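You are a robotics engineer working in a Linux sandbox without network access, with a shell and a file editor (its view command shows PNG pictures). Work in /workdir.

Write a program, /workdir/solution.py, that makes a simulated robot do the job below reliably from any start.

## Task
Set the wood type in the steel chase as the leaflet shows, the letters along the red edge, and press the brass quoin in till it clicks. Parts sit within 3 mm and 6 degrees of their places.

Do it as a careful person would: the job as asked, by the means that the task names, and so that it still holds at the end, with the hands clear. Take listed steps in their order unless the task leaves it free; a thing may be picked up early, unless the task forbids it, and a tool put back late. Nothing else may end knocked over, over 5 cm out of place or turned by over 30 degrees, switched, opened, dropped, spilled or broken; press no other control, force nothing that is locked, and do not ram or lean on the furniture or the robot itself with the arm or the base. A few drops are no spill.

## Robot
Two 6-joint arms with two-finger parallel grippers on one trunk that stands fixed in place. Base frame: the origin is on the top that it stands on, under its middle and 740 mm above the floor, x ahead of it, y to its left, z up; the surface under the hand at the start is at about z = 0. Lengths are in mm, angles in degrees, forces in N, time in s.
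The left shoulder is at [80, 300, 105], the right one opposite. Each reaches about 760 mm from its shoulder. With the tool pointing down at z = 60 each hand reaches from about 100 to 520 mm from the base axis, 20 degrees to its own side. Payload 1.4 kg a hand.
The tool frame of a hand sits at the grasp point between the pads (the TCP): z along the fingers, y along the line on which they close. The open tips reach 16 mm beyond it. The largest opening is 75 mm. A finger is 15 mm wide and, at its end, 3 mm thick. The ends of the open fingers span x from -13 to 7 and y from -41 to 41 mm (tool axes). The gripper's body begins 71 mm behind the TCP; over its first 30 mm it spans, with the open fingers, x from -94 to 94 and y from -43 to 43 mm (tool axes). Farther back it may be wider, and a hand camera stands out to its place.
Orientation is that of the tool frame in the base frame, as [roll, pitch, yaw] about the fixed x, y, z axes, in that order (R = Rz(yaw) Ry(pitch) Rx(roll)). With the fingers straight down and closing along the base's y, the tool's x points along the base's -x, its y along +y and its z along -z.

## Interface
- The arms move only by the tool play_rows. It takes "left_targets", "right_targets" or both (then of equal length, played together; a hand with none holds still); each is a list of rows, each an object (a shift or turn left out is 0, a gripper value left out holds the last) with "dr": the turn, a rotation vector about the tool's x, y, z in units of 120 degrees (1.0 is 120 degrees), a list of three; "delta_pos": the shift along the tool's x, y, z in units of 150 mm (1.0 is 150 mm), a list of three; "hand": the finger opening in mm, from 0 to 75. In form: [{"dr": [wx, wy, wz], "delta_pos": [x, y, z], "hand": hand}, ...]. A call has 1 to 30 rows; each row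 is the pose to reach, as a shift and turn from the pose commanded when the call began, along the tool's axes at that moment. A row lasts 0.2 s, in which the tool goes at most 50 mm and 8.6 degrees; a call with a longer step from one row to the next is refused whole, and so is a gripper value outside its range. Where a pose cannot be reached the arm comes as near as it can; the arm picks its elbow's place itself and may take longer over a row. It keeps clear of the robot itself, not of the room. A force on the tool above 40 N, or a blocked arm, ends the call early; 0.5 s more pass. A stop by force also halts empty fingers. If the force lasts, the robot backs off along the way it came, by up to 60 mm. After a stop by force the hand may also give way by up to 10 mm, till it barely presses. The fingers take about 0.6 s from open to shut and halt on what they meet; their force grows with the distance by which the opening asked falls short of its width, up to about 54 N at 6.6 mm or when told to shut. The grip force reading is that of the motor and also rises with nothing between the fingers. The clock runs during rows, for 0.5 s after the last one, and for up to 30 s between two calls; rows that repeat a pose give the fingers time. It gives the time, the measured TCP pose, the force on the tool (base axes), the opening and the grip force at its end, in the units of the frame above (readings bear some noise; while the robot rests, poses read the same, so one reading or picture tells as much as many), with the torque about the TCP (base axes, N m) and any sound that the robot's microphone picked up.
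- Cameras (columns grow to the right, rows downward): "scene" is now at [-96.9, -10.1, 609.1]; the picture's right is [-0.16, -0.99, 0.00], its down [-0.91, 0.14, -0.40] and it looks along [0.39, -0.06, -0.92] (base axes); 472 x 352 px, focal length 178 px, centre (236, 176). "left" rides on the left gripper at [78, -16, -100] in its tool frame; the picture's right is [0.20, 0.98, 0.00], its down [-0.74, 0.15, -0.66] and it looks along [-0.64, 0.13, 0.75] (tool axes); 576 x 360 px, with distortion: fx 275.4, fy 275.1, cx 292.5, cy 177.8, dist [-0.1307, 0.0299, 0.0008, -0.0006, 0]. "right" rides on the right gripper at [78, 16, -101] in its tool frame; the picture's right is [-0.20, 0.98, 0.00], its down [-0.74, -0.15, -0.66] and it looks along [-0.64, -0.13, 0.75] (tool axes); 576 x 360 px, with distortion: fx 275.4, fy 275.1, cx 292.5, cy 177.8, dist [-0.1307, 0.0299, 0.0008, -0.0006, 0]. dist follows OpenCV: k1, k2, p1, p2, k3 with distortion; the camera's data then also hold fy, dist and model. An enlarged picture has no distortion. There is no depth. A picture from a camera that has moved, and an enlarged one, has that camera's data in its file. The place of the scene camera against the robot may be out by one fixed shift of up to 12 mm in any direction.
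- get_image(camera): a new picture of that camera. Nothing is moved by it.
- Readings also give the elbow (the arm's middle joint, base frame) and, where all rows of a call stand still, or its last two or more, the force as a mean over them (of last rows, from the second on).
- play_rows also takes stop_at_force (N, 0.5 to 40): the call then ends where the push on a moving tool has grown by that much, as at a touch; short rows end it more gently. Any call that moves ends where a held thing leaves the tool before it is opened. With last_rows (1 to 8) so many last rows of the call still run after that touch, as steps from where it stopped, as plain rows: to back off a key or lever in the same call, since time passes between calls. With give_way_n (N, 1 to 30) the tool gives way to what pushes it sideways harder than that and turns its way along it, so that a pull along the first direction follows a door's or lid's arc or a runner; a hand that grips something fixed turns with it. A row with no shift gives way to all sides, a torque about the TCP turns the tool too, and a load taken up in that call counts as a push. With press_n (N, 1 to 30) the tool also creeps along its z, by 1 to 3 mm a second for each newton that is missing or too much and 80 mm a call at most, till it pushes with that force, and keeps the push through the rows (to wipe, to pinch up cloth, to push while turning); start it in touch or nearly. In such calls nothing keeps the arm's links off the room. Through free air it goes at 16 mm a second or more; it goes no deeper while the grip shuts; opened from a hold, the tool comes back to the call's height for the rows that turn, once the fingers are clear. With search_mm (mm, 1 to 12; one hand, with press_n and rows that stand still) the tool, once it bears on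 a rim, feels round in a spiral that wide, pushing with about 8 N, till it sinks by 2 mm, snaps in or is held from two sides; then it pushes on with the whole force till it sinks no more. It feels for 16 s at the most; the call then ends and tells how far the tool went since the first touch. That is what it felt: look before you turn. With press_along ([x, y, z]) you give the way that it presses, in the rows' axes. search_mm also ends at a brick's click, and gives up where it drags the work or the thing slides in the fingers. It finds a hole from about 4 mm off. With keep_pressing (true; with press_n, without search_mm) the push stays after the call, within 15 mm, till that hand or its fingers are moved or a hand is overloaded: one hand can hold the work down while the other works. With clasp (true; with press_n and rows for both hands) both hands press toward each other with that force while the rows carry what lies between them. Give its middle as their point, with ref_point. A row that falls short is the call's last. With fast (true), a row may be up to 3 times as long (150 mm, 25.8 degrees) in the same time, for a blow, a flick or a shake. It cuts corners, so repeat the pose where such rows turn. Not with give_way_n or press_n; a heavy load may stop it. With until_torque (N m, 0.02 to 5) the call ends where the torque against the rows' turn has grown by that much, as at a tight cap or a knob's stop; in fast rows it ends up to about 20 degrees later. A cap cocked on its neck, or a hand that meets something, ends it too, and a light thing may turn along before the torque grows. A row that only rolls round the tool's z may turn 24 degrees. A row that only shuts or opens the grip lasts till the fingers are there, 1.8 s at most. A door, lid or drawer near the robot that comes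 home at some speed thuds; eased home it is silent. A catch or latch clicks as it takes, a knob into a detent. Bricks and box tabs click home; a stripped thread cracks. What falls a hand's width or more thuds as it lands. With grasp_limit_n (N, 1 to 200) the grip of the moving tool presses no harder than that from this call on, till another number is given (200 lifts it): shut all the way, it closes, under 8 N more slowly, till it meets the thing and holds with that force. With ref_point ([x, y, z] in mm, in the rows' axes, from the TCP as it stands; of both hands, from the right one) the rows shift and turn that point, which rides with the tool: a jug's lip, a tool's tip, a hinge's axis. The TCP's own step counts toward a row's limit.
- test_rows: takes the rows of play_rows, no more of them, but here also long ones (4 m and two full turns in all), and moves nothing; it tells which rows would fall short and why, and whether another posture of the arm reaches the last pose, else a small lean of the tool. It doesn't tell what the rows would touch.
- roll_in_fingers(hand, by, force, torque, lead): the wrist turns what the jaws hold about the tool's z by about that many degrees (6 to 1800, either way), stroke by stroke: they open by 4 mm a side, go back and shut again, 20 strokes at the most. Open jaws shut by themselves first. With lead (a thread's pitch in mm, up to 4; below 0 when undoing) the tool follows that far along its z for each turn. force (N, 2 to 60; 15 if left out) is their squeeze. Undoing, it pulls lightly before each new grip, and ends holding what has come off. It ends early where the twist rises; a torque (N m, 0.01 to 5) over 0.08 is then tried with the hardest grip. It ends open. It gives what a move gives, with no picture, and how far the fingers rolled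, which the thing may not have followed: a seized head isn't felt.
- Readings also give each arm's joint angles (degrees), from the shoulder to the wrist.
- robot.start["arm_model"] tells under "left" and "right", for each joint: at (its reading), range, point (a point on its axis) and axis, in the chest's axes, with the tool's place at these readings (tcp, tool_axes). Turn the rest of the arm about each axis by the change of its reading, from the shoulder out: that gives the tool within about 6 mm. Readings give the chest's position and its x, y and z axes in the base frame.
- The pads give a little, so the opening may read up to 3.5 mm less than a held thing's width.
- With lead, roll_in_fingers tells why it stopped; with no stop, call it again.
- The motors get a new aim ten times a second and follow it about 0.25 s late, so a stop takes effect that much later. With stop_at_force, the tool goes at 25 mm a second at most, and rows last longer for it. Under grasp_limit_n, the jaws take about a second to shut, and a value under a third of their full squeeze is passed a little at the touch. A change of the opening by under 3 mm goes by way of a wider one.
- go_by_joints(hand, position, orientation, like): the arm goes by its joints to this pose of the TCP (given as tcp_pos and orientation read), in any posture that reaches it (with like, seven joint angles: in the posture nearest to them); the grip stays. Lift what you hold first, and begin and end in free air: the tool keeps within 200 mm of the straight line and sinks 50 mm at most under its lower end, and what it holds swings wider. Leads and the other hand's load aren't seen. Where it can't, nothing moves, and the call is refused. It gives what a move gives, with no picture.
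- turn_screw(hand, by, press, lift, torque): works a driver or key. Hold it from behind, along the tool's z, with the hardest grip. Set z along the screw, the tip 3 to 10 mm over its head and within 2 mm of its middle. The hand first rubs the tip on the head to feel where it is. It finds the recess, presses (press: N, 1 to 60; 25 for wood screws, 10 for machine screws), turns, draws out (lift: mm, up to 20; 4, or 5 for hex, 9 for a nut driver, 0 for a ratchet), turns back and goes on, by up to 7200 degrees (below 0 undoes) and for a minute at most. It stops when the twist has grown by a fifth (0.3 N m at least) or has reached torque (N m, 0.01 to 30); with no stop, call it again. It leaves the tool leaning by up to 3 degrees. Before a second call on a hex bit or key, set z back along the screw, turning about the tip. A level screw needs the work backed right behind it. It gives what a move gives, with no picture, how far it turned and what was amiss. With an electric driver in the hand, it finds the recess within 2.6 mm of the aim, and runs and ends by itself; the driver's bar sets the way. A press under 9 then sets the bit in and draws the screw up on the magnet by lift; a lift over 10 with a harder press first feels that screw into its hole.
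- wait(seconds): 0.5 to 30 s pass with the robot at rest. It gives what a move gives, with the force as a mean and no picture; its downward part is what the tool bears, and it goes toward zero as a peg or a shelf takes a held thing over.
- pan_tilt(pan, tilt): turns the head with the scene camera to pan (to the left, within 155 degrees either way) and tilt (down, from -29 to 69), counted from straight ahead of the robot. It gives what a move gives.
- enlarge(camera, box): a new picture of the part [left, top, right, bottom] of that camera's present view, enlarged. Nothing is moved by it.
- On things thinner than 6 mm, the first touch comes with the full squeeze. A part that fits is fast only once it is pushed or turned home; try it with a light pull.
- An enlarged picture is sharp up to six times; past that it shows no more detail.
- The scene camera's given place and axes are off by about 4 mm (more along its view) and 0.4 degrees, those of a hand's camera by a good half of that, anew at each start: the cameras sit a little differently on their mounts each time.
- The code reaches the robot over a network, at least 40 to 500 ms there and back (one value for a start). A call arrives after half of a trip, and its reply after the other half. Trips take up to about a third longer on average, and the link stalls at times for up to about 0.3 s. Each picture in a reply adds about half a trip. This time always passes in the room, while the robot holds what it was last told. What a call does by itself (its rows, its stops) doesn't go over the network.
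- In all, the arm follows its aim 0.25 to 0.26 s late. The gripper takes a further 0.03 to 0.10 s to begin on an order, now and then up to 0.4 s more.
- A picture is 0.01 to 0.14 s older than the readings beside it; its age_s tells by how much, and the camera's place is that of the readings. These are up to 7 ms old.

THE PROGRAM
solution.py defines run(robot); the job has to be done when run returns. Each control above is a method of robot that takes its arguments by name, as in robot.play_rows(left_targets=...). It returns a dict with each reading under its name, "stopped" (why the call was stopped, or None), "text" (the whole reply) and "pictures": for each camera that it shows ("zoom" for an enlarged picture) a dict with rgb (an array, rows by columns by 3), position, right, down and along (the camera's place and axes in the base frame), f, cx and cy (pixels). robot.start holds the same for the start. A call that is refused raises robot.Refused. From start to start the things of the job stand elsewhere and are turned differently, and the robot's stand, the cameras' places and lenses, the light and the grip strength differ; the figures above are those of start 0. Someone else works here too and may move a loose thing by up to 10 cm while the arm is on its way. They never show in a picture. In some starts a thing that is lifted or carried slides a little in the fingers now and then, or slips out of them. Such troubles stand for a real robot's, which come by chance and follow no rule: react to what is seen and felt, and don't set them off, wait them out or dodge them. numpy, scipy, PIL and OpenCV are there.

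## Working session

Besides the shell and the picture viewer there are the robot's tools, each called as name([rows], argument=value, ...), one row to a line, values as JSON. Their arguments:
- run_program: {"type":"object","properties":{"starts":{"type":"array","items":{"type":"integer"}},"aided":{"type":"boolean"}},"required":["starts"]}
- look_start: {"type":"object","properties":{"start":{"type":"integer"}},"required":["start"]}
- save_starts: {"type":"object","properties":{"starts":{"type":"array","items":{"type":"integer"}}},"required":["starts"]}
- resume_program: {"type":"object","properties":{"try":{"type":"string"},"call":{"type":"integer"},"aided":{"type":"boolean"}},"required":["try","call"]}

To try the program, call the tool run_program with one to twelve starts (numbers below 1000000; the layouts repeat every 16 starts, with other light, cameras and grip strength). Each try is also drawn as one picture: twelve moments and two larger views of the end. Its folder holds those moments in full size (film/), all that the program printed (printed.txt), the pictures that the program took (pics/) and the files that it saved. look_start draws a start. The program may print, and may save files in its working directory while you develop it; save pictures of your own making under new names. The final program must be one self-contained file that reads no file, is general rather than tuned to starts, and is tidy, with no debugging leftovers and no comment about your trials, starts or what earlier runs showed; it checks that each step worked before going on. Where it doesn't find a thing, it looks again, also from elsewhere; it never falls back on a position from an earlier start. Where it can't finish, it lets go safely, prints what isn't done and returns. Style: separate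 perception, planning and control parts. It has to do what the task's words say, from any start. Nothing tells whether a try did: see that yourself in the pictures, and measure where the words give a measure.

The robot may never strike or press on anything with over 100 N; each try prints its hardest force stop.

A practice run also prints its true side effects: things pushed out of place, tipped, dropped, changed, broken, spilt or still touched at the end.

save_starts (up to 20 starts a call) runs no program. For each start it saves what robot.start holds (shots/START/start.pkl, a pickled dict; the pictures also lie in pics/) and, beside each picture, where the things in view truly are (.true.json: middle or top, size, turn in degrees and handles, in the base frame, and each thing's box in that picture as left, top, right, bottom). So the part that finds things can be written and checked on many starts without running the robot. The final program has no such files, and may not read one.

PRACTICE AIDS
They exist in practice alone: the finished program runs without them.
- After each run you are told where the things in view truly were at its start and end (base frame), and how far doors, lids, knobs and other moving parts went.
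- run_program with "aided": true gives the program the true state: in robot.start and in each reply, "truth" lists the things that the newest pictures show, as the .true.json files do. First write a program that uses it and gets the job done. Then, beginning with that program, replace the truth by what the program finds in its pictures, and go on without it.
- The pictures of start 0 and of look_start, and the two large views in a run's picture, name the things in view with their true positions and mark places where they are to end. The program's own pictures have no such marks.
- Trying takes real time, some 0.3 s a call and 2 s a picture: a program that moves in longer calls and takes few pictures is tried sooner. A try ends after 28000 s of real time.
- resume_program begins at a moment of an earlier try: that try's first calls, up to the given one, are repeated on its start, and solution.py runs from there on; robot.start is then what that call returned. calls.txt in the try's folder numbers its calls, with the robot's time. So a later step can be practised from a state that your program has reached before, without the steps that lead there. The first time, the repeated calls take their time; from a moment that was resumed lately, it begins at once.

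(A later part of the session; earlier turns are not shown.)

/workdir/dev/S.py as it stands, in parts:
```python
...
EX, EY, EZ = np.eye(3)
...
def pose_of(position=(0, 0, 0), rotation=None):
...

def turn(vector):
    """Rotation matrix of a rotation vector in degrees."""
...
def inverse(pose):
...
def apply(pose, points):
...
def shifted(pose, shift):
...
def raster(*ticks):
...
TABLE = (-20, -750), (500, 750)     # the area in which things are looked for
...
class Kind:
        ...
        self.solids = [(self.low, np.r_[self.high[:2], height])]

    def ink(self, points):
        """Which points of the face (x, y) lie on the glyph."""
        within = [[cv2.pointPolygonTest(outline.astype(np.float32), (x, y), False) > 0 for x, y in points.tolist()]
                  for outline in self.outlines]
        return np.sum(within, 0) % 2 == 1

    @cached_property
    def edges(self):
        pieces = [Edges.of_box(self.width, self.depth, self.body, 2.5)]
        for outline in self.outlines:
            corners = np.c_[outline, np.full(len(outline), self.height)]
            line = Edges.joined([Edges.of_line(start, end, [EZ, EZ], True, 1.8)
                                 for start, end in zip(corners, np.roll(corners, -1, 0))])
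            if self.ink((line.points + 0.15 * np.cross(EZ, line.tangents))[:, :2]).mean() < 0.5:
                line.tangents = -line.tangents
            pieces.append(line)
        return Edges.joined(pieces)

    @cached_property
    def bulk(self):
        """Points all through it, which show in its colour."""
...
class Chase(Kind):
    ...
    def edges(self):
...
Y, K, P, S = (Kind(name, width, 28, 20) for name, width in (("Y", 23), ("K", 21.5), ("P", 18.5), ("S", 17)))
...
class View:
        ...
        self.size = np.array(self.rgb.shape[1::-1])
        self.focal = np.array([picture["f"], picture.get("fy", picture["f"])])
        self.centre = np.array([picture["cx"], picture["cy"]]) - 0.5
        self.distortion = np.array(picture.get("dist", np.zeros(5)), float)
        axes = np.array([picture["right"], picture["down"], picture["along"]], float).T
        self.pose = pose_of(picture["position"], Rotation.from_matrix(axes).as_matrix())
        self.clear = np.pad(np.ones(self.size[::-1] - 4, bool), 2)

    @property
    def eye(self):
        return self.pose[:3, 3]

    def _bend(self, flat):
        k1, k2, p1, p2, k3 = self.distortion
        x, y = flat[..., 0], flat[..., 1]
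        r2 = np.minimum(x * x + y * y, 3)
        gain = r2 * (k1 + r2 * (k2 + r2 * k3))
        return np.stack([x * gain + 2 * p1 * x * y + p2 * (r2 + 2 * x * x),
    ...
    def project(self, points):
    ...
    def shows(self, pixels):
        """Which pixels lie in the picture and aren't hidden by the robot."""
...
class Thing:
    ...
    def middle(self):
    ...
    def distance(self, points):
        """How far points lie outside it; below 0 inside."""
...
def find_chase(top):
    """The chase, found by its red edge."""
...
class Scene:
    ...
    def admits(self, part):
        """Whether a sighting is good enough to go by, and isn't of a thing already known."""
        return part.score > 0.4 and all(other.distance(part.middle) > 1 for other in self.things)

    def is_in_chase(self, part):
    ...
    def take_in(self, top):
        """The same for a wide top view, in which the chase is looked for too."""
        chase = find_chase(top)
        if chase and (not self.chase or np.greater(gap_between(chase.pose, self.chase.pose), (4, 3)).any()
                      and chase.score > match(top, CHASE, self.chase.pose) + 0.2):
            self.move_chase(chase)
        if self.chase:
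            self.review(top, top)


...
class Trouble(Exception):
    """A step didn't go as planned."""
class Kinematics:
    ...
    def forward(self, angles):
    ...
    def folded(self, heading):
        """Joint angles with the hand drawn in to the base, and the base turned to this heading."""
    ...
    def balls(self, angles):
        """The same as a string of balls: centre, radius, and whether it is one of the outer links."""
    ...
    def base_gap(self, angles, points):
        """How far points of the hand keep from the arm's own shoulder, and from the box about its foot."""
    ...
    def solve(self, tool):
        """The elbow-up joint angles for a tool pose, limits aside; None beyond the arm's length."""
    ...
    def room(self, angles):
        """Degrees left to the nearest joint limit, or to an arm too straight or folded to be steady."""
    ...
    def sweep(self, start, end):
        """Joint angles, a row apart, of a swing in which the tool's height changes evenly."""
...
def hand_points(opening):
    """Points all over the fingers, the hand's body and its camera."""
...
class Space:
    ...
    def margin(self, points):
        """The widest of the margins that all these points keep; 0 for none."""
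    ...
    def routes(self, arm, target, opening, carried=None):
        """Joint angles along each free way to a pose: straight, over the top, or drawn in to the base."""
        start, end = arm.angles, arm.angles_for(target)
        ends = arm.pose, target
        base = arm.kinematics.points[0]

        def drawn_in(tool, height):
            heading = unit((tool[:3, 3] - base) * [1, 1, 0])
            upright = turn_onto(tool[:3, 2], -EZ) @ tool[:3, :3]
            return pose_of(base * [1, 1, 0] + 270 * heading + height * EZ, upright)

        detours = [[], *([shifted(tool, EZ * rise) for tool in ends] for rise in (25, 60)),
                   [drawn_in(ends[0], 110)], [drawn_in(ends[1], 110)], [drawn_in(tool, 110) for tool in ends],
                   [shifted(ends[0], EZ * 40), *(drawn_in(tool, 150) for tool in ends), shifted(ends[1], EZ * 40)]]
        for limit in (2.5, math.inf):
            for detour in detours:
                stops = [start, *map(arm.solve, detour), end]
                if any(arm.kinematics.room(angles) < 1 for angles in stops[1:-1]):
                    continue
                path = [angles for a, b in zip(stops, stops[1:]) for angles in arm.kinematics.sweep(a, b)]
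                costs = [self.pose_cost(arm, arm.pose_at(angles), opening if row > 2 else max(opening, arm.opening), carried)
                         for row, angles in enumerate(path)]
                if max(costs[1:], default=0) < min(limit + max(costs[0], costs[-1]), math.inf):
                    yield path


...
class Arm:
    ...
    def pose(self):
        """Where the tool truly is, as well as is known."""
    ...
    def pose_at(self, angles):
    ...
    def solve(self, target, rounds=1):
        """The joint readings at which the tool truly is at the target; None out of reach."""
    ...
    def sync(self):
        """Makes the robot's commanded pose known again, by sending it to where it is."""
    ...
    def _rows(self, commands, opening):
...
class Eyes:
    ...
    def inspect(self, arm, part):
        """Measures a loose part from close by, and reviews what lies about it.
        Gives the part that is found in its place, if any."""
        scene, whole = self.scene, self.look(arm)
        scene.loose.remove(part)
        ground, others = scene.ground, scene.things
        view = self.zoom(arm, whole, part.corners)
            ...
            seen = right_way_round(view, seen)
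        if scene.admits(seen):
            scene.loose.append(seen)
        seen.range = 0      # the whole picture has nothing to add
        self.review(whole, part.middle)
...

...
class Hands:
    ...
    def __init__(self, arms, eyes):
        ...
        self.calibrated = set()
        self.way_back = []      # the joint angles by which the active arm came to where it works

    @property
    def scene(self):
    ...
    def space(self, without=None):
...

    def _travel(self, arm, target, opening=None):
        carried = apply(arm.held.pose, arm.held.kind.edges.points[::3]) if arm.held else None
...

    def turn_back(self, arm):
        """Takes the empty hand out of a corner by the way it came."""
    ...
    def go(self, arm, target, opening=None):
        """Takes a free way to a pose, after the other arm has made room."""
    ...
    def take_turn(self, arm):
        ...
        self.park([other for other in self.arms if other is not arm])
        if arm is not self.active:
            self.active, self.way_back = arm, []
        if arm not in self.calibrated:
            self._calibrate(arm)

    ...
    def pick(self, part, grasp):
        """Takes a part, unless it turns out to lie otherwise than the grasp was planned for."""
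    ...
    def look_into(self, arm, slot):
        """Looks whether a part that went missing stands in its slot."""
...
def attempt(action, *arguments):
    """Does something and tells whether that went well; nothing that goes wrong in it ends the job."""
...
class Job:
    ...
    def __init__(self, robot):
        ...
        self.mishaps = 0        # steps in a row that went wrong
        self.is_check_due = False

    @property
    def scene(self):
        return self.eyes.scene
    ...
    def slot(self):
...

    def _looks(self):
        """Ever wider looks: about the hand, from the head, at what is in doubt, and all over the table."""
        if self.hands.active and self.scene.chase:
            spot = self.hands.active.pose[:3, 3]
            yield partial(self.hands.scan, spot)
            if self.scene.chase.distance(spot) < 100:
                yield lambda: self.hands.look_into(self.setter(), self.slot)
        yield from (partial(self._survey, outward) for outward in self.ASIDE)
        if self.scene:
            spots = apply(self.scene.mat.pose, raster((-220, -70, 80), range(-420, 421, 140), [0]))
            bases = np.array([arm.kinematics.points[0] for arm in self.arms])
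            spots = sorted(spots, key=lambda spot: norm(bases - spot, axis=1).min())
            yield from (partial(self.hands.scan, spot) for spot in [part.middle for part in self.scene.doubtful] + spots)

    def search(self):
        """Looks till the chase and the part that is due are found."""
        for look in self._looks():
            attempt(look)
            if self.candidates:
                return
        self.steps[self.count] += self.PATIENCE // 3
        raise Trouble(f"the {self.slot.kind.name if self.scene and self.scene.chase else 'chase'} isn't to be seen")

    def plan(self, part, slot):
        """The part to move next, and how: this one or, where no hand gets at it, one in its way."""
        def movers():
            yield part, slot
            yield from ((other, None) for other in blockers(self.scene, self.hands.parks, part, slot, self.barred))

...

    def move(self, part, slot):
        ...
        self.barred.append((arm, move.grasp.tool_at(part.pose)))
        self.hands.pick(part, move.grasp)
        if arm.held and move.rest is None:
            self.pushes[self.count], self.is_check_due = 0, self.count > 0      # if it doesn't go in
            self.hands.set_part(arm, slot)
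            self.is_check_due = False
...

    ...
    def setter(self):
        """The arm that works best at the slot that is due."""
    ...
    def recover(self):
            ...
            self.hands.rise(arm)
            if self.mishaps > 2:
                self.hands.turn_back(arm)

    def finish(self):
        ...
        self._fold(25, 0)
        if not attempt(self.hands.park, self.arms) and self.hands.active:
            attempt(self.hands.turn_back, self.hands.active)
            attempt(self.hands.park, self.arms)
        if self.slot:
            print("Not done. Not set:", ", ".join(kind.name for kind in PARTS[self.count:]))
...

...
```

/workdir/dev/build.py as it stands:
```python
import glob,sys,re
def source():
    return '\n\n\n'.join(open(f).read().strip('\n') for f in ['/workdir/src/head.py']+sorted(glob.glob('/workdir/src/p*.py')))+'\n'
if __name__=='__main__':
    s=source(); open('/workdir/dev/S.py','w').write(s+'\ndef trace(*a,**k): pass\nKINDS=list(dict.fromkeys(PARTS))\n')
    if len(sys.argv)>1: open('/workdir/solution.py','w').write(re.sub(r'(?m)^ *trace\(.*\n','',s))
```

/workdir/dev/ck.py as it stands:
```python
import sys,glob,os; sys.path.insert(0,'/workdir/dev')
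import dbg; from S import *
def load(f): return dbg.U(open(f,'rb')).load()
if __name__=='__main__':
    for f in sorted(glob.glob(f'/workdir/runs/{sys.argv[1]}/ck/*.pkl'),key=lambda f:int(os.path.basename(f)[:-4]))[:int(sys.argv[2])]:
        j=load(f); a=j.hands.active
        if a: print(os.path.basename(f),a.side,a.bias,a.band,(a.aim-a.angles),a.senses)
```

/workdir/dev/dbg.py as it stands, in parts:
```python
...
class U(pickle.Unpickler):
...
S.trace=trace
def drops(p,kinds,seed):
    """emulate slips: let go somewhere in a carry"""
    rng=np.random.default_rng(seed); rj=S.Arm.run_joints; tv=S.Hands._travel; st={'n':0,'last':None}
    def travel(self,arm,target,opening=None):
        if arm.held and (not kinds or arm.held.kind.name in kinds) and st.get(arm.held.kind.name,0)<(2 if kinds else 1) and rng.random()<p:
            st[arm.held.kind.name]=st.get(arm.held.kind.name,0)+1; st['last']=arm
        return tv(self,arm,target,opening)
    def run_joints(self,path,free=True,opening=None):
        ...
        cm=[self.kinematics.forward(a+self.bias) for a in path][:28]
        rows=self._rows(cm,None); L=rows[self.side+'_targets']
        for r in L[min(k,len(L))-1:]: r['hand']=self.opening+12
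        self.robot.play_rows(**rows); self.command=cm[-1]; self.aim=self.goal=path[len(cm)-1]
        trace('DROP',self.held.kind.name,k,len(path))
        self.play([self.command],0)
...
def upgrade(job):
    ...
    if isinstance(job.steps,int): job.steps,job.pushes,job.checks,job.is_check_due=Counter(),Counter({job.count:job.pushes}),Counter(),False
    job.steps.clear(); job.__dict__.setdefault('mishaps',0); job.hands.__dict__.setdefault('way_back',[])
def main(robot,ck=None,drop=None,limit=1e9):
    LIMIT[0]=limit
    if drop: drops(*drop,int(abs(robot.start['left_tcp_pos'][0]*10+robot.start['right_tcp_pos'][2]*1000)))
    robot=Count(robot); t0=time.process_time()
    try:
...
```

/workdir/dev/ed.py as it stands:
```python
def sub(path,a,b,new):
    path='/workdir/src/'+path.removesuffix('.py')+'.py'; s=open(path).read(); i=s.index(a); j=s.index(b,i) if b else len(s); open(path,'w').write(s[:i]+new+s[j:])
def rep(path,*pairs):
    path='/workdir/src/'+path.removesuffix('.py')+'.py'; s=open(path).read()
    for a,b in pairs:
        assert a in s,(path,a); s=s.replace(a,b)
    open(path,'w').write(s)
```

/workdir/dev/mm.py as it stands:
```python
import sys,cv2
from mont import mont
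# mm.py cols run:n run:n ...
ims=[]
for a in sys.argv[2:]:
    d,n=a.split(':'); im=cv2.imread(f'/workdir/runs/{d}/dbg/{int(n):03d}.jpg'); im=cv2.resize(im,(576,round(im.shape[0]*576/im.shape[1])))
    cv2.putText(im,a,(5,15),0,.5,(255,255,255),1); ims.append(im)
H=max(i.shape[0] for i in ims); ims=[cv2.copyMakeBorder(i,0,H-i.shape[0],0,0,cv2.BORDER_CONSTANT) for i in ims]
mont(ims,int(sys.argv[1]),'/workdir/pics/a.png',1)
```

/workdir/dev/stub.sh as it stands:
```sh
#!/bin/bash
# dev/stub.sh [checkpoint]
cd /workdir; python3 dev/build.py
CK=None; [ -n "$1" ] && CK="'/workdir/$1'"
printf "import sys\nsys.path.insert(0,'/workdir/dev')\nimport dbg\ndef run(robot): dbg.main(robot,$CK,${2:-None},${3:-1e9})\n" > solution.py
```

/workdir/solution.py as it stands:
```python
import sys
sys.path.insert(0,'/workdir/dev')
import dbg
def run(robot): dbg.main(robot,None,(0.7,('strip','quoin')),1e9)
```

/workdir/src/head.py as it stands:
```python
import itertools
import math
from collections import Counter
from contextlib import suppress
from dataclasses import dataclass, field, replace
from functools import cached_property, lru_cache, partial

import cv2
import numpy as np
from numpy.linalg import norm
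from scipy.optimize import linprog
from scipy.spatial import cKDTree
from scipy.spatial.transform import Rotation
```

run_program(starts=[74,75,76,78])

```text
start 74: the program ran to its end; ended at 1059 s after 780 calls; force stops 0; side effects: none; picture: runs/033_start74/film.png
truly, at the start (base frame, mm): letter y block middle [239.0, -510.0, 18.0], turned 130.0 degrees; letter k block middle [95.0, -14.0, 12.0], turned 25.0 degrees; letter o block middle [328.0, -541.0, 18.0], turned 13.0 degrees; letter o block middle [172.0, 95.0, 18.0], turned -121.0 degrees; letter p block middle [276.0, 72.0, 18.0], turned -106.0 degrees; letter s block middle [446.0, -419.0, 18.0], turned -170.0 degrees; bat block middle [241.0, -578.0, 18.0], turned -38.0 degrees; word block middle [430.0, -128.0, 18.0], turned -104.0 degrees; spacing strip middle [428.0, 73.0, 15.0], turned 134.0 degrees; spacing strip middle [405.0, -226.0, 15.0], turned 179.0 degrees; spring quoin middle [296.0, 150.0, 16.0], turned 167.0 degrees; type project board middle [315.0, -205.0, 3.0], turned -90.0 degrees; steel chase middle [265.0, -205.0, 12.0], turned -90.0 degrees; type leaflet middle [590.0, -216.0, 133.0], turned -92.0 degrees
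truly, at the end (base frame, mm): letter y block middle [296.0, -156.0, 21.0], turned -90.0 degrees; letter k block middle [296.0, -178.0, 21.0], turned -90.0 degrees; letter o block middle [296.0, -219.0, 21.0], turned 90.0 degrees; letter o block middle [296.0, -199.0, 21.0], turned -90.0 degrees; letter p block middle [296.0, -238.0, 21.0], turned -90.0 degrees; letter s block middle [296.0, -256.0, 21.0], turned -90.0 degrees; bat block middle [259.0, -162.0, 21.0], turned -90.0 degrees; word block middle [259.0, -207.0, 21.0], turned -90.0 degrees; pumpkin block middle [259.0, -250.0, 21.0], turned -90.0 degrees; spacing strip middle [240.0, -204.0, 18.0], turned 90.0 degrees; spacing strip middle [278.0, -205.0, 18.0], turned -90.0 degrees; spring quoin middle [228.0, -205.0, 19.0], turned -90.0 degrees; steel chase middle [265.0, -205.0, 12.0], turned -90.0 degrees; type project board middle [315.0, -205.0, 3.0], turned -90.0 degrees; type leaflet middle [590.0, -216.0, 133.0], turned -92.0 degrees
Going on after this: the strip slipped out of the left hand.
Going on after this: the strip slipped out of the left hand.
Going on after this: the quoin slipped out of the left hand.
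Going on after this: the quoin slipped out of the left hand.
The forme is set, and the quoin has clicked.
calls 780 cpu 87 MB 605

start 75: the program ran to its end; ended at 917 s after 727 calls; force stops 0; side effects: none; picture: runs/033_start75/film.png
truly, at the start (base frame, mm): letter y block middle [436.0, -162.0, 18.0], turned -166.0 degrees; letter k block middle [178.0, 23.0, 18.0], turned -37.0 degrees; letter o block middle [450.0, -58.0, 18.0], turned 107.0 degrees; letter o block middle [169.0, -167.0, 18.0], turned 145.0 degrees; letter p block middle [386.0, 128.0, 18.0], turned 155.0 degrees; bat block middle [95.0, -157.0, 12.0], turned 150.0 degrees; word block middle [324.0, 62.0, 18.0], turned 102.0 degrees; pumpkin block middle [312.0, -461.0, 18.0], turned 173.0 degrees; spacing strip middle [336.0, 237.0, 15.0], turned 76.0 degrees; spacing strip middle [357.0, -259.0, 15.0], turned -5.0 degrees; spring quoin middle [169.0, 243.0, 16.0], turned -142.0 degrees; type project board middle [315.0, -105.0, 3.0], turned -90.0 degrees; steel chase middle [265.0, -105.0, 12.0], turned -90.0 degrees; type leaflet middle [592.0, -116.0, 133.0], turned -90.0 degrees
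truly, at the end (base frame, mm): letter y block middle [296.0, -56.0, 21.0], turned -90.0 degrees; letter k block middle [297.0, -78.0, 21.0], turned -90.0 degrees; letter o block middle [297.0, -119.0, 21.0], turned 90.0 degrees; letter o block middle [297.0, -99.0, 21.0], turned -90.0 degrees; letter p block middle [297.0, -139.0, 21.0], turned -90.0 degrees; letter s block middle [297.0, -157.0, 21.0], turned -90.0 degrees; bat block middle [259.0, -62.0, 21.0], turned -90.0 degrees; word block middle [259.0, -107.0, 21.0], turned -90.0 degrees; pumpkin block middle [260.0, -149.0, 21.0], turned -90.0 degrees; spacing strip middle [240.0, -105.0, 18.0], turned -90.0 degrees; spacing strip middle [279.0, -105.0, 18.0], turned 90.0 degrees; spring quoin middle [229.0, -105.0, 19.0], turned 90.0 degrees; steel chase middle [266.0, -105.0, 12.0], turned -90.0 degrees; type project board middle [315.0, -105.0, 3.0], turned -90.0 degrees; type leaflet middle [592.0, -116.0, 133.0], turned -90.0 degrees
Going on after this: the left arm can't reach the bat.
Going on after this: the strip slipped out of the left hand.
Going on after this: the strip slipped out of the left hand.
Going on after this: the quoin slipped out of the left hand.
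Going on after this: the quoin slipped out of the left hand.
The forme is set, and the quoin has clicked.
calls 727 cpu 93 MB 537

start 76: the program ran to its end; ended at 290 s after 221 calls; force stops 0; side effects: none; picture: runs/033_start76/film.png
truly, at the start (base frame, mm): letter y block middle [168.0, -460.0, 18.0], turned -31.0 degrees; letter k block middle [454.0, -112.0, 18.0], turned 20.0 degrees; letter o block middle [445.0, 24.0, 18.0], turned 118.0 degrees; letter o block middle [319.0, 83.0, 18.0], turned 143.0 degrees; letter p block middle [267.0, 133.0, 18.0], turned -137.0 degrees; letter s block middle [302.0, 17.0, 18.0], turned -146.0 degrees; bat block middle [118.0, -126.0, 12.0], turned 119.0 degrees; word block middle [178.0, 124.0, 18.0], turned -62.0 degrees; pumpkin block middle [405.0, -156.0, 18.0], turned 31.0 degrees; spacing strip middle [236.0, 283.0, 15.0], turned 153.0 degrees; spacing strip middle [297.0, -405.0, 15.0], turned -127.0 degrees; spring quoin middle [387.0, 106.0, 16.0], turned 83.0 degrees; type project board middle [315.0, -105.0, 3.0], turned -90.0 degrees; steel chase middle [265.0, -105.0, 12.0], turned -90.0 degrees; type leaflet middle [596.0, -95.0, 133.0], turned -90.0 degrees
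truly, at the end (base frame, mm): letter y block middle [168.0, -460.0, 18.0], turned -31.0 degrees; letter k block middle [454.0, -112.0, 18.0], turned 20.0 degrees; letter o block middle [445.0, 24.0, 18.0], turned 118.0 degrees; letter o block middle [319.0, 83.0, 18.0], turned 143.0 degrees; letter p block middle [267.0, 133.0, 18.0], turned -137.0 degrees; letter s block middle [302.0, 17.0, 18.0], turned -146.0 degrees; bat block middle [118.0, -126.0, 12.0], turned 119.0 degrees; word block middle [178.0, 124.0, 18.0], turned -62.0 degrees; pumpkin block middle [405.0, -156.0, 18.0], turned 31.0 degrees; spacing strip middle [236.0, 283.0, 15.0], turned 153.0 degrees; spacing strip middle [297.0, -405.0, 15.0], turned -127.0 degrees; spring quoin middle [387.0, 106.0, 16.0], turned 83.0 degrees; steel chase middle [265.0, -105.0, 12.0], turned -90.0 degrees; type project board middle [315.0, -105.0, 3.0], turned -90.0 degrees
rm has no free way.
Going on after this: the right arm has no free way.
Going on after this: the right arm has no free way.
Going on after this: the right arm has no free way.
Going on after this: the right arm has no free way.
Going on after this: the right arm has no free way.
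Going on after this: the right arm has no free way.
Going on after this: the right arm has no free way.
Going on after this: the right arm has no free way.
Going on after this: the right arm has no free way.
Going on after this: the right arm has no free way.
Going on after this: the right arm has no free way.
Going on after this: the right arm has no free way.
Going on after this: the right arm has no free way.
Going on after this: the right arm has no free way.
Going on after this: the right arm has no free way.
Going on after this: the right arm has no free way.
Going on after this: the right arm has no free way.
Going on after this: the right arm has no free way.
Going on after this: the right arm has no free way.
Going on after this: the right arm has no free way.
Going on after this: the right arm has no free way.
Going on after this: the Y isn't to be seen.
Going on after this: the right arm has no free way.
Going on after this: the right arm has no free way.
Going on after this: the right arm has no free way.
Going on after this: the right arm has no free way.
Going on after this: the right arm has no free way.
Going on after this: the right arm has no free way.
Going on after this: the right arm has no free way.
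Going on after this: the right arm has no free way.
Going on after this: the right arm has no free way.
Going on after this: the right arm has no free way.
Going on after this: the right arm has no free way.
Going on after this: the right arm has no free way.
Going on after this: the right arm has no free way.
Going on after this: the right arm has no free way.
Going on after this: the right arm has no free way.
Going on after this: the right arm has no free way.
Going on after this: the right arm has no free way.
Going on after this: the right arm has no free way.
Going on after this: the right arm has no free way.
Going on after this: the right arm has no free way.
Going on after this: the right arm has no free way.
Going on after this: the Y isn't to be seen.
Going on after this: the right arm has no free way.
Going on after this: the right arm has no free way.
Not done. Not set: Y, K, O, O, P, S, strip, bat, word, pumpkin, strip, quoin
calls 221 cpu 110 MB 566

start 78: the program ran to its end; ended at 932 s after 749 calls; force stops 0; side effects: none; picture: runs/033_start78/film.png
truly, at the start (base frame, mm): letter y block middle [207.0, -341.0, 18.0], turned 55.0 degrees; letter k block middle [152.0, -207.0, 15.0], turned -149.0 degrees; letter o block middle [452.0, -186.0, 18.0], turned -5.0 degrees; letter o block middle [172.0, -10.0, 18.0], turned -47.0 degrees; letter p block middle [411.0, -183.0, 18.0], turned -35.0 degrees; letter s block middle [274.0, -558.0, 18.0], turned 151.0 degrees; bat block middle [342.0, -517.0, 18.0], turned 70.0 degrees; word block middle [177.0, 68.0, 18.0], turned -79.0 degrees; pumpkin block middle [202.0, -547.0, 18.0], turned 147.0 degrees; spacing strip middle [347.0, 66.0, 15.0], turned 135.0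 degrees; spacing strip middle [370.0, -195.0, 15.0], turned -93.0 degrees; spring quoin middle [298.0, 217.0, 14.0], turned -72.0 degrees; type project board middle [315.0, -205.0, 3.0], turned -90.0 degrees; steel chase middle [265.0, -205.0, 12.0], turned -90.0 degrees; type leaflet middle [587.0, -209.0, 133.0], turned -89.0 degrees
truly, at the end (base frame, mm): letter y block middle [296.0, -156.0, 21.0], turned -90.0 degrees; letter k block middle [296.0, -178.0, 21.0], turned -90.0 degrees; letter o block middle [296.0, -199.0, 21.0], turned 90.0 degrees; letter o block middle [296.0, -220.0, 21.0], turned -90.0 degrees; letter p block middle [296.0, -239.0, 21.0], turned -90.0 degrees; letter s block middle [296.0, -257.0, 21.0], turned -90.0 degrees; bat block middle [259.0, -163.0, 21.0], turned -90.0 degrees; word block middle [259.0, -207.0, 21.0], turned -90.0 degrees; pumpkin block middle [259.0, -249.0, 21.0], turned -90.0 degrees; spacing strip middle [240.0, -205.0, 18.0], turned -90.0 degrees; spacing strip middle [278.0, -206.0, 18.0], turned -90.0 degrees; spring quoin middle [228.0, -205.0, 19.0], turned 90.0 degrees; steel chase middle [265.0, -205.0, 12.0], turned -90.0 degrees; type project board middle [315.0, -205.0, 3.0], turned -90.0 degrees; type leaflet middle [587.0, -209.0, 133.0], turned -89.0 degrees
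Going on after this: the strip slipped out of the left hand.
Going on after this: the strip slipped out of the left hand.
Going on after this: the quoin slipped out of the left hand.
Going on after this: the quoin slipped out of the left hand.
The forme is set, and the quoin has clicked.
calls 749 cpu 80 MB 534
```

```bash
cd /workdir; grep -vE "seed" runs/033_start76/trace.txt | cut -c1-330 | head -24; grep -c TEST runs/033_start76/trace.txt; grep TEST runs/033_start76/trace.txt | cut -d' ' -f3- | cut -c1-200 | sort | uniq -c | sort -rn | head; ls runs/033_start76/ck
```

```text
[1] sync True 
[2] sync True 
[25] survey 20 ['Y'] #1
[48] rejudge word 0.68 1 -> word 0.68 [184. 125.  16.] 1 
[48] survey 20 ['Y'] #2
[71] rejudge word 0.68 1 -> word 0.67 [184. 125.  16.] 1 
[71] survey 20 ['Y'] #3
[94] rejudge word 0.67 1 -> word 0.67 [184. 125.  16.] 1 
[94] survey 20 ['Y'] #4
[117] rejudge word 0.67 1 -> word 0.68 [184. 125.  16.] 1 
[117] survey 20 ['Y'] #5
[140] rejudge word 0.68 1 -> word 0.67 [184. 125.  16.] 1 
[140] survey 20 ['Y'] #6
[144] fingers right [-0.4 -1.1 -0.4] 
[145] look right (array([5.8, 4.1, 2.6]), np.True_) 
[148] look right (array([-0.1, -1.5, -5.8]), np.True_) 
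[149] rejudge word 0.67 1 -> word 0.8 [184. 125.  16.] 0 
[149] scan [184. 125.   6.] 1 ['Y'] #7
[152] look right (array([ 1. , -0.5,  0.8]), True) 
[153] scan [ 150. -164.    6.] 1 ['Y'] #8
[156] look right (array([-1.7,  0.3, -0.1]), True) 
[157] scan [101. 175.   6.] 1 ['Y'] #9
[164] fingers left [-0.4 -0.2  1.4] 
[165] look left (array([-1.7, -1. , -3. ]), np.True_) 
6
      2 9 right hand would fall short: row 6, 7, 8, 9 (row 6: the arm would meet the robot's body; short by 4.0 mm and 2.0 degrees; another posture of the arm reaches the last pose) 
      2 7 right hand would fall short: row 5, 6, 7 (row 5: the arm would meet the robot's body; short by 5.0 mm and 3.0 degrees; another posture of the arm reaches the last pose) 
      2 11 right hand would fall short: row 8, 9, 10, 11 (row 8: the arm would meet the robot's body; short by 6.0 mm and 3.0 degrees; another posture of the arm reaches the last pose) 
181.pkl
188.pkl
189.pkl
190.pkl
199.pkl
202.pkl
203.pkl
204.pkl
205.pkl
206.pkl
210.pkl
215.pkl
71.pkl
```

```bash
cd /workdir && grep -vE "seed|look" runs/033_start76/trace.txt | cut -c1-200 | sed -n 21,52p; cat > /tmp/t.py <<'E'
import sys; sys.path.insert(0,'/workdir/dev')
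from ck import *
for n in (181,215):
    j=load(f'/workdir/runs/033_start76/ck/{n}.pkl')
    for a in j.arms: print(n,a.side,a.angles,a.pose[:3,3],'park',j.hands.parks[a])
    print(j.hands.active.side,[(p.kind.name,p.middle.round(),round(p.score,2)) for p in j.scene.loose if p.kind is Y or p.score<.6])
E
python3 /tmp/t.py; python3 dev/mm.py 1 033_start76:2; python3 -c "
import cv2
im=cv2.imread('/workdir/runs/033_start76/dbg/002.jpg'); cv2.imwrite('/workdir/pics/a.png',cv2.resize(im,None,fx=.75,fy=.75,interpolation=cv2.INTER_AREA))"
```

```text
[175] scan [ 251. -245.    6.] 1 ['Y'] #11
[181] scan [ 101. -105.    6.] 1 [] #12
[181] step 0 Y None 0 
[181] == move Y [ -37. -127.   12.] right [ 371. -245.   16.] 9.2 lean 38 0 
[188] inspect Y 0.3 [-0.2  1.  -0.  -0.   0.  -3.7] #13
[188] rival Y 0.42 [  1.1  13.4 -11.5 -21.5 -87.4  -4.4] #14
[188] step 0 Y None 0 
[188] == move Y [ -46. -112.   10.] right [ 371. -245.   16.] 6.3 lean 0 0 
[188] TROUBLE the right arm has no free way 
[189] step 0 Y None 0 
[189] == move Y [ -46. -112.   10.] right [ 371. -245.   16.] 6.5 lean 10 0 
[189] TROUBLE the right arm has no free way 
[190] step 0 Y None 0 
[190] == move Y [ -46. -112.   10.] right [ 371. -245.   16.] 6.5 lean 10 0 
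[191] TEST 7 right hand would fall short: row 5, 6, 7 (row 5: the arm would meet the robot's body; short by 5.0 mm and 3.0 degrees; another posture of the arm reaches the last pose) 
[192] TEST 9 right hand would fall short: row 6, 7, 8, 9 (row 6: the arm would meet the robot's body; short by 4.0 mm and 2.0 degrees; another posture of the arm reaches the last pose) 
[193] TEST 11 right hand would fall short: row 8, 9, 10, 11 (row 8: the arm would meet the robot's body; short by 6.0 mm and 3.0 degrees; another posture of the arm reaches the last pose) 
[194] TEST 7 right hand would fall short: row 5, 6, 7 (row 5: the arm would meet the robot's body; short by 5.0 mm and 3.0 degrees; another posture of the arm reaches the last pose) 
[195] TEST 9 right hand would fall short: row 6, 7, 8, 9 (row 6: the arm would meet the robot's body; short by 4.0 mm and 2.0 degrees; another posture of the arm reaches the last pose) 
[196] TEST 11 right hand would fall short: row 8, 9, 10, 11 (row 8: the arm would meet the robot's body; short by 6.0 mm and 3.0 degrees; another posture of the arm reaches the last pose) 
[196] TROUBLE the right arm has no free way 
[199] step 0 Y None 0 
[199] == move Y [ -46. -112.   10.] left [231.  35.  16.] 6.7 lean 10 0 
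[201] TROUBLE the left arm has no free way 
[202] step 0 Y None 0 
[202] == move Y [ -46. -112.   10.] right [ 371. -245.   16.] 7.1 lean 20 0 
[202] TROUBLE the right arm has no free way 
[203] step 0 Y None 0 
[203] == move Y [ -46. -112.   10.] right [ 371. -245.   16.] 7.1 lean 20 0 
[203] TROUBLE the right arm has no free way 
[204] step 0 Y None 0 
[204] == move Y [ -46. -112.   10.] left [231.  35.  16.] 7.2 lean 20 0 
181 left [ 81.49  10.88  92.32  56.93  88.42 -10.95] [116.79 -57.28 120.65] park [  0.02  -8.3  110.03  78.27  90.     0.01]
181 right [-54.82  -8.59 109.81  78.28  89.9   -0.03] [ 181.42 -454.05  136.99] park [-54.99  -8.29 110.02  78.26  90.     0.01]
left [('Y', array([ -37., -127.,   12.]), np.float64(0.58))]
215 left [  0.04  -8.41 110.36  78.25  90.1    0.04] [253.82 298.04 134.12] park [  0.02  -8.3  110.03  78.27  90.     0.01]
215 right [129.37  -6.37 107.73  76.03  90.99 -54.74] [ -46.84 -110.35  131.01] park [-54.99  -8.29 110.02  78.26  90.     0.01]
right []
```

View /workdir/pics/a.png

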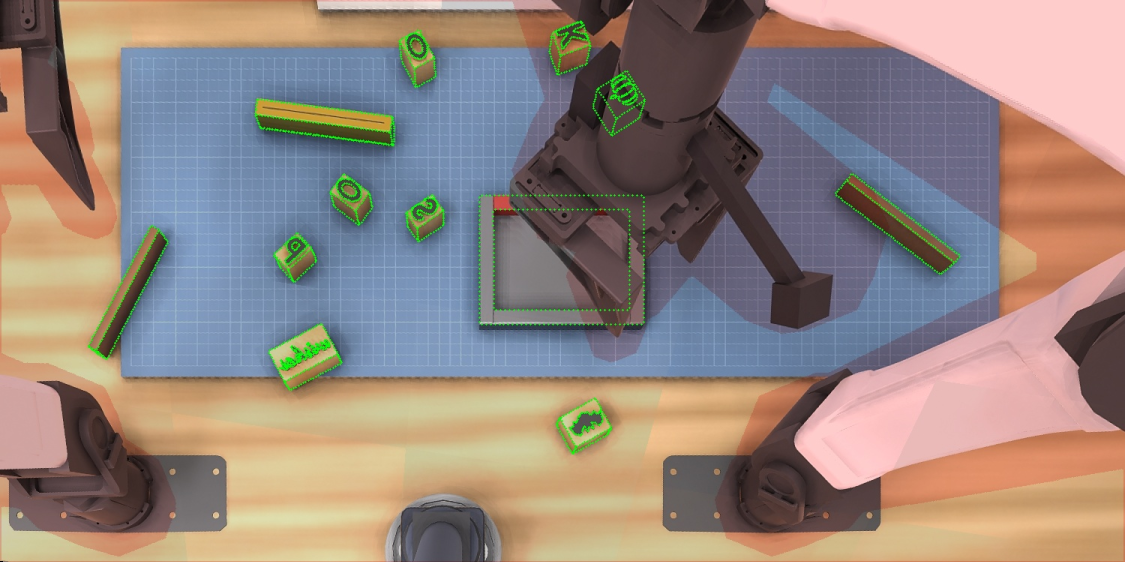

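```bash
cd /workdir && cat > /tmp/e.py <<'E'
import sys; sys.path.insert(0,'/workdir/dev')
from ed import *
rep('p4_scene',
('''        return part.score > 0.4 and all(other.distance(part.middle) > 1 for other in self.things)
''','''        return (part.score > 0.4 and part.middle[0] > TABLE[0][0] + 15
                and all(other.distance(part.middle) > 1 for other in self.things))
'''),
('''    @property
    def due(self):''','''    @cached_property
    def unseen(self):
        """The places on and about the mat that no top view has shown yet."""
        return apply(self.mat.pose, raster(range(-260, 141, 20), range(-420, 421, 20), [10]))

    @property
    def due(self):'''),
('''        chase = find_chase(top)
''','''        self.unseen = self.unseen[~top.shows(top.project(self.unseen))]
        chase = find_chase(top)
'''))
rep('p8_eyes',('''        if scene.admits(seen):
            scene.loose.append(seen)
        seen.range''','''        if seen.score > 0.48 and scene.admits(seen):
            scene.loose.append(seen)
        seen.range'''))
rep('p6_plans',
('''        def drawn_in(tool, height):''','''        def drawn_in(tool, height, reach=270):'''),
('270 * heading','reach * heading'),
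('''shifted(ends[1], EZ * 40)]]
''','''shifted(ends[1], EZ * 40)],
                   [drawn_in(tool, 150, 180) for tool in ends]]
'''))
sub('p9_hands','    def _travel(','    def go(','''    def _free_way(self, arm, target, opening):
        carried = apply(arm.held.pose, arm.held.kind.edges.points[::3]) if arm.held else None
        routes = self.space().routes(arm, target, arm.opening if opening is None else opening, carried)
        return next(filter(arm.can_follow, routes), None)

    def _travel(self, arm, target, opening=None, may_retrace=False):
        """Goes to a pose by a free way; to find one, it may have to go back the way it came."""
        trail = self.trails[arm]
        while (path := self._free_way(arm, target, opening)) is None:
            if not (may_retrace and trail):
                raise Trouble(f"the {arm.side} arm has no free way")
            arm.run_joints(trail.pop()[::-1])
        trail.append([arm.angles, *path])
        arm.run_joints(path, opening=opening)
        if not arm.is_synced:
            arm.sync()

    def park(self, arms):
        for arm in sorted(arms, key=lambda arm: arm is not self.active):
            if np.abs(arm.angles - self.parks[arm]).max() < 4:
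                continue
            if self.scene:
                self._travel(arm, arm.pose_at(self.parks[arm]), may_retrace=not arm.held)
                self.trails[arm].clear()
            else:
                arm.run_joints(arm.kinematics.sweep(arm.angles, self.parks[arm]))

''')
rep('p9_hands',('''        self.way_back = []      # the joint angles by which the active arm came to where it works
''','''        self.trails = {arm: [] for arm in arms}     # the ways that each has gone since it was parked
'''),('''        if arm is not self.active:
            self.active, self.way_back = arm, []
''','''        self.active = arm
'''))
rep('pa_job',
('''            if self.mishaps > 2:
                self.hands.turn_back(arm)
''','''            if self.mishaps > 2 and not arm.held:
                self.hands.park([arm])
'''),
('''        if not attempt(self.hands.park, self.arms) and self.hands.active:
            attempt(self.hands.turn_back, self.hands.active)
            attempt(self.hands.park, self.arms)
''','''        attempt(self.hands.park, self.arms)
'''),
('''        self.is_check_due = False

    @property
    def scene''','''        self.looks = 0          # that were taken in search of a part since one was last in a hand
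        self.is_check_due = False

    @property
    def scene'''),
('''        self.hands.pick(part, move.grasp)
''','''        self.hands.pick(part, move.grasp)
        if arm.held:
            self.looks = 0
'''))
sub('pa_job','    def _looks(self)','    def plan(','''    def _looks(self):
        """Ever wider looks: about the hand, from the head, at what is in doubt, and all over the table."""
        if self.hands.active and self.scene.chase:
            spot = self.hands.active.pose[:3, 3]
            yield partial(self.hands.scan, spot)
            if self.scene.chase.distance(spot) < 100:
                yield lambda: self.hands.look_into(self.setter(), self.slot)
        yield from (partial(self._survey, outward) for outward in self.ASIDE)
        if self.scene:
            yield from (partial(self.hands.scan, part.middle) for part in self.scene.doubtful)
            spots = list(apply(self.scene.mat.pose, raster((-190, -60, 80), range(-350, 351, 140), [0])))
            while spots:
                spots.sort(key=lambda spot: np.sum(norm(self.scene.unseen - spot, axis=1) < 100))
                yield partial(self.hands.scan, spots.pop())

    def search(self):
        """Looks till the chase and the part that is due are found; after a false find, it goes on from there."""
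        for look in itertools.islice(self._looks(), min(self.looks, 5), None):
            self.looks += 1
            attempt(look)
            if self.candidates:
                return
        self.looks = 0
        self.steps[self.count] += self.PATIENCE // 3
        raise Trouble(f"the {self.slot.kind.name if self.scene and self.scene.chase else 'chase'} isn't to be seen")

''')
E
python3 /tmp/e.py; sed -i "s/job.hands.__dict__.setdefault('way_back',\[\])/job.__dict__.setdefault('looks',0); job.hands.__dict__.setdefault('trails',{a:[] for a in job.arms})/; s/def travel(self,arm,target,opening=None):/def travel(self,arm,target,opening=None,**k):/; s/return tv(self,arm,target,opening)/return tv(self,arm,target,opening,**k)/" dev/dbg.py; python3 dev/build.py; cat > /tmp/t.py <<'E'
import sys; sys.path.insert(0,'/workdir/dev')
from ck import *
j=load(f'/workdir/runs/033_start76/ck/215.pkl'); a=j.arms[1]
print([len(p) for p in j.hands.space().routes(a,a.pose_at(j.hands.parks[a]),75)])
E
python3 /tmp/t.py; grep -hE "DROP|TROUBLE|== move (strip|quoin)|scan" runs/033_start{74,75,78}/trace.txt | cut -c1-100 | grep -A2 DROP | grep -v TROUBLE | grep -v "^--"
```

```text
[]
[607] DROP strip 2 4 
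[613] scan [342.  31.   6.] 1 [] #93
[624] DROP strip 4 6 
[630] scan [304.  10.   6.] 1 [] #96
[718] DROP quoin 2 4 
[724] scan [265.   4.   6.] 1 [] #114
[735] DROP quoin 6 8 
[741] scan [273.   5.   6.] 1 [] #117
[519] DROP strip 1 3 
[525] scan [325. 208.   6.] 1 [] #83
[536] DROP strip 8 10 
[542] scan [267. 115.   6.] 1 [] #86
[617] DROP quoin 13 15 
[623] scan [294.  81.   6.] 1 [] #102
[634] DROP quoin 15 17 
[640] scan [288. 132.   6.] 1 [] #105
[606] DROP strip 1 3 
[612] scan [299.  23.   6.] 1 [] #95
[623] DROP strip 5 7 
[629] scan [244.  38.   6.] 1 [] #98
[682] DROP quoin 7 9 
[688] scan [271.  15.   6.] 1 [] #111
[699] DROP quoin 5 7 
[705] scan [259.  -3.   6.] 1 [] #114
```

```bash
cd /workdir && cat > /tmp/t.py <<'E'
import sys; sys.path.insert(0,'/workdir/dev')
from ck import *
j=load(f'/workdir/runs/033_start76/ck/215.pkl'); a=j.arms[1]; sp=j.hands.space()
k=a.kinematics
def why(tool):
    hand=hand_points(75); ang=a.solve(tool); balls=k.balls(ang)
    links=apply(tool@inverse(k.forward(ang)),balls[balls[:,4]>0,:3]); skin=(links[:,None]+BALL*balls[balls[:,4]>0,3,None,None]).reshape(-1,3)
    return ang.round(),sp.margin(apply(tool,hand)),sp.margin(skin),round(k.base_gap(ang,apply(k.forward(ang),hand))),round(k.room(ang))
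for p in k.sweep(a.angles,j.hands.parks[a])[:14:2]: print(why(a.pose_at(p)))
print()
for p in k.sweep(k.folded(130),k.folded(0))[:14:2]: print(why(a.pose_at(p)))
E
python3 /tmp/t.py; grep -hE "DROP|== move (strip|quoin)" runs/033_start{74,75,78}/trace.txt | cut -c1-100 | grep -A1 DROP | grep move
```

```text
(array([127.,  -6., 108.,  76.,  91., -54.]), 12, 12, 107, 12)
(array([120.,  -6., 108.,  76.,  91., -52.]), 2, 12, 103, 12)
(array([110.,  -7., 108.,  76.,  91., -49.]), 0, 0, 102, 12)
(array([100.,  -7., 108.,  76.,  91., -46.]), 0, 0, 104, 12)
(array([ 90.,  -7., 108.,  77.,  91., -43.]), 0, 0, 104, 11)
(array([ 81.,  -7., 108.,  77.,  91., -40.]), 12, 12, 100, 11)
(array([ 71.,  -7., 108.,  77.,  91., -38.]), 12, 12, 96, 11)

(array([127.,  -8., 110.,  78.,  90.,  -0.]), 12, 12, 87, 10)
(array([118.,  -8., 110.,  78.,  90.,  -0.]), 2, 2, 87, 10)
(array([105.,  -8., 110.,  78.,  90.,  -0.]), 0, 0, 87, 10)
(array([ 93.,  -8., 110.,  78.,  90.,  -0.]), 0, 0, 87, 10)
(array([ 80.,  -8., 110.,  78.,  90.,  -0.]), 12, 12, 87, 10)
(array([ 68.,  -8., 110.,  78.,  90.,  -0.]), 12, 12, 87, 10)
(array([ 56.,  -8., 110.,  78.,  90.,  -0.]), 12, 12, 87, 10)
[613] == move strip [417.  70.  15.] left [300.  -2.  15.] 6.7 lean 10 0 
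[630] == move strip [342.  20.  15.] right set 2.3 lean 0 0.0 
[724] == move quoin [277.   2.  16.] left [280.  -2.  16.] 6.8 lean 0 0 
[741] == move quoin [281.   3.  16.] right set 2.2 lean 0 0.0 
[525] == move strip [334. 241.  15.] left [243.  58.  15.] 6.5 lean 0 0 
[542] == move strip [302. 159.  15.] left [243.  58.  15.] 6.5 lean 0 0 
[623] == move quoin [257.  94.  13.] left [323.  98.  66.] 23.8 lean 38 0 
[640] == move quoin [280. 162.  13.] left [283.  98.  66.] 22.3 lean 38 0 
[612] == move strip [333.  64.  15.] left [252.  31.  15.] 6.7 lean 0 0 
[629] == move strip [271.  37.  15.] right set 2.2 lean 0 0.0 
[688] == move quoin [293.  78.  16.] left [272.  -9.  16.] 6.8 lean 10 0 
[705] == move quoin [277.  11.  16.] right set 2.2 lean 0 0.0 
```

```bash
cd /workdir && cat > /tmp/e.py <<'E'
import sys; sys.path.insert(0,'/workdir/dev')
from ed import *
rep('p6_plans',
('''        def drawn_in(tool, height, reach=270):''','''        def drawn_in(tool, height):'''),
('reach * heading','270 * heading'),
('''shifted(ends[1], EZ * 40)],
                   [drawn_in(tool, 150, 180) for tool in ends]]
''','''shifted(ends[1], EZ * 40)]]
'''))
s=open('/workdir/dev/dbg.py').read()
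s=s.replace("def drops(p,kinds,seed):","def drops(p,kinds,tilt,seed):")
s=s.replace("""        rows=self._rows(cm,None); L=rows[self.side+'_targets']
        for r in L[min(k,len(L))-1:]: r['hand']=self.opening+12
""","""        if tilt and len(cm)<17:
            ax=np.array([1,0,0]) if not self.held.kind.is_block or rng.random()<.5 else np.array([0,1,0]); sg=rng.choice([-1,1])
            ex=[S.shifted(cm[-1],S.EZ*4*i)@S.pose_of(rotation=S.turn(ax*sg*6.5*i)) for i in range(1,7)]
            k=len(cm)+7; cm=cm+ex+[ex[-1]]*3+ex[-2::-2]; cm=cm[:len(cm)-3]
        rows=self._rows(cm,None); L=rows[self.side+'_targets']
        for r in L[min(k,len(L))-1:]: r['hand']=self.opening+25
""")
s=s.replace("self.aim=self.goal=path[len(cm)-1]\n","self.aim=self.goal=self.kinematics.solve(cm[-1])\n")
s=s.replace("if drop: drops(*drop,","if drop: drops(*(tuple(drop)+(False,))[:3],")
s=s.replace("(2 if kinds else 1)","1")
open('/workdir/dev/dbg.py','w').write(s)
E
python3 /tmp/e.py; dev/stub.sh "" "(0.45,('strip','K','bat','word','P'),True)"
```

```text
(no output)
```

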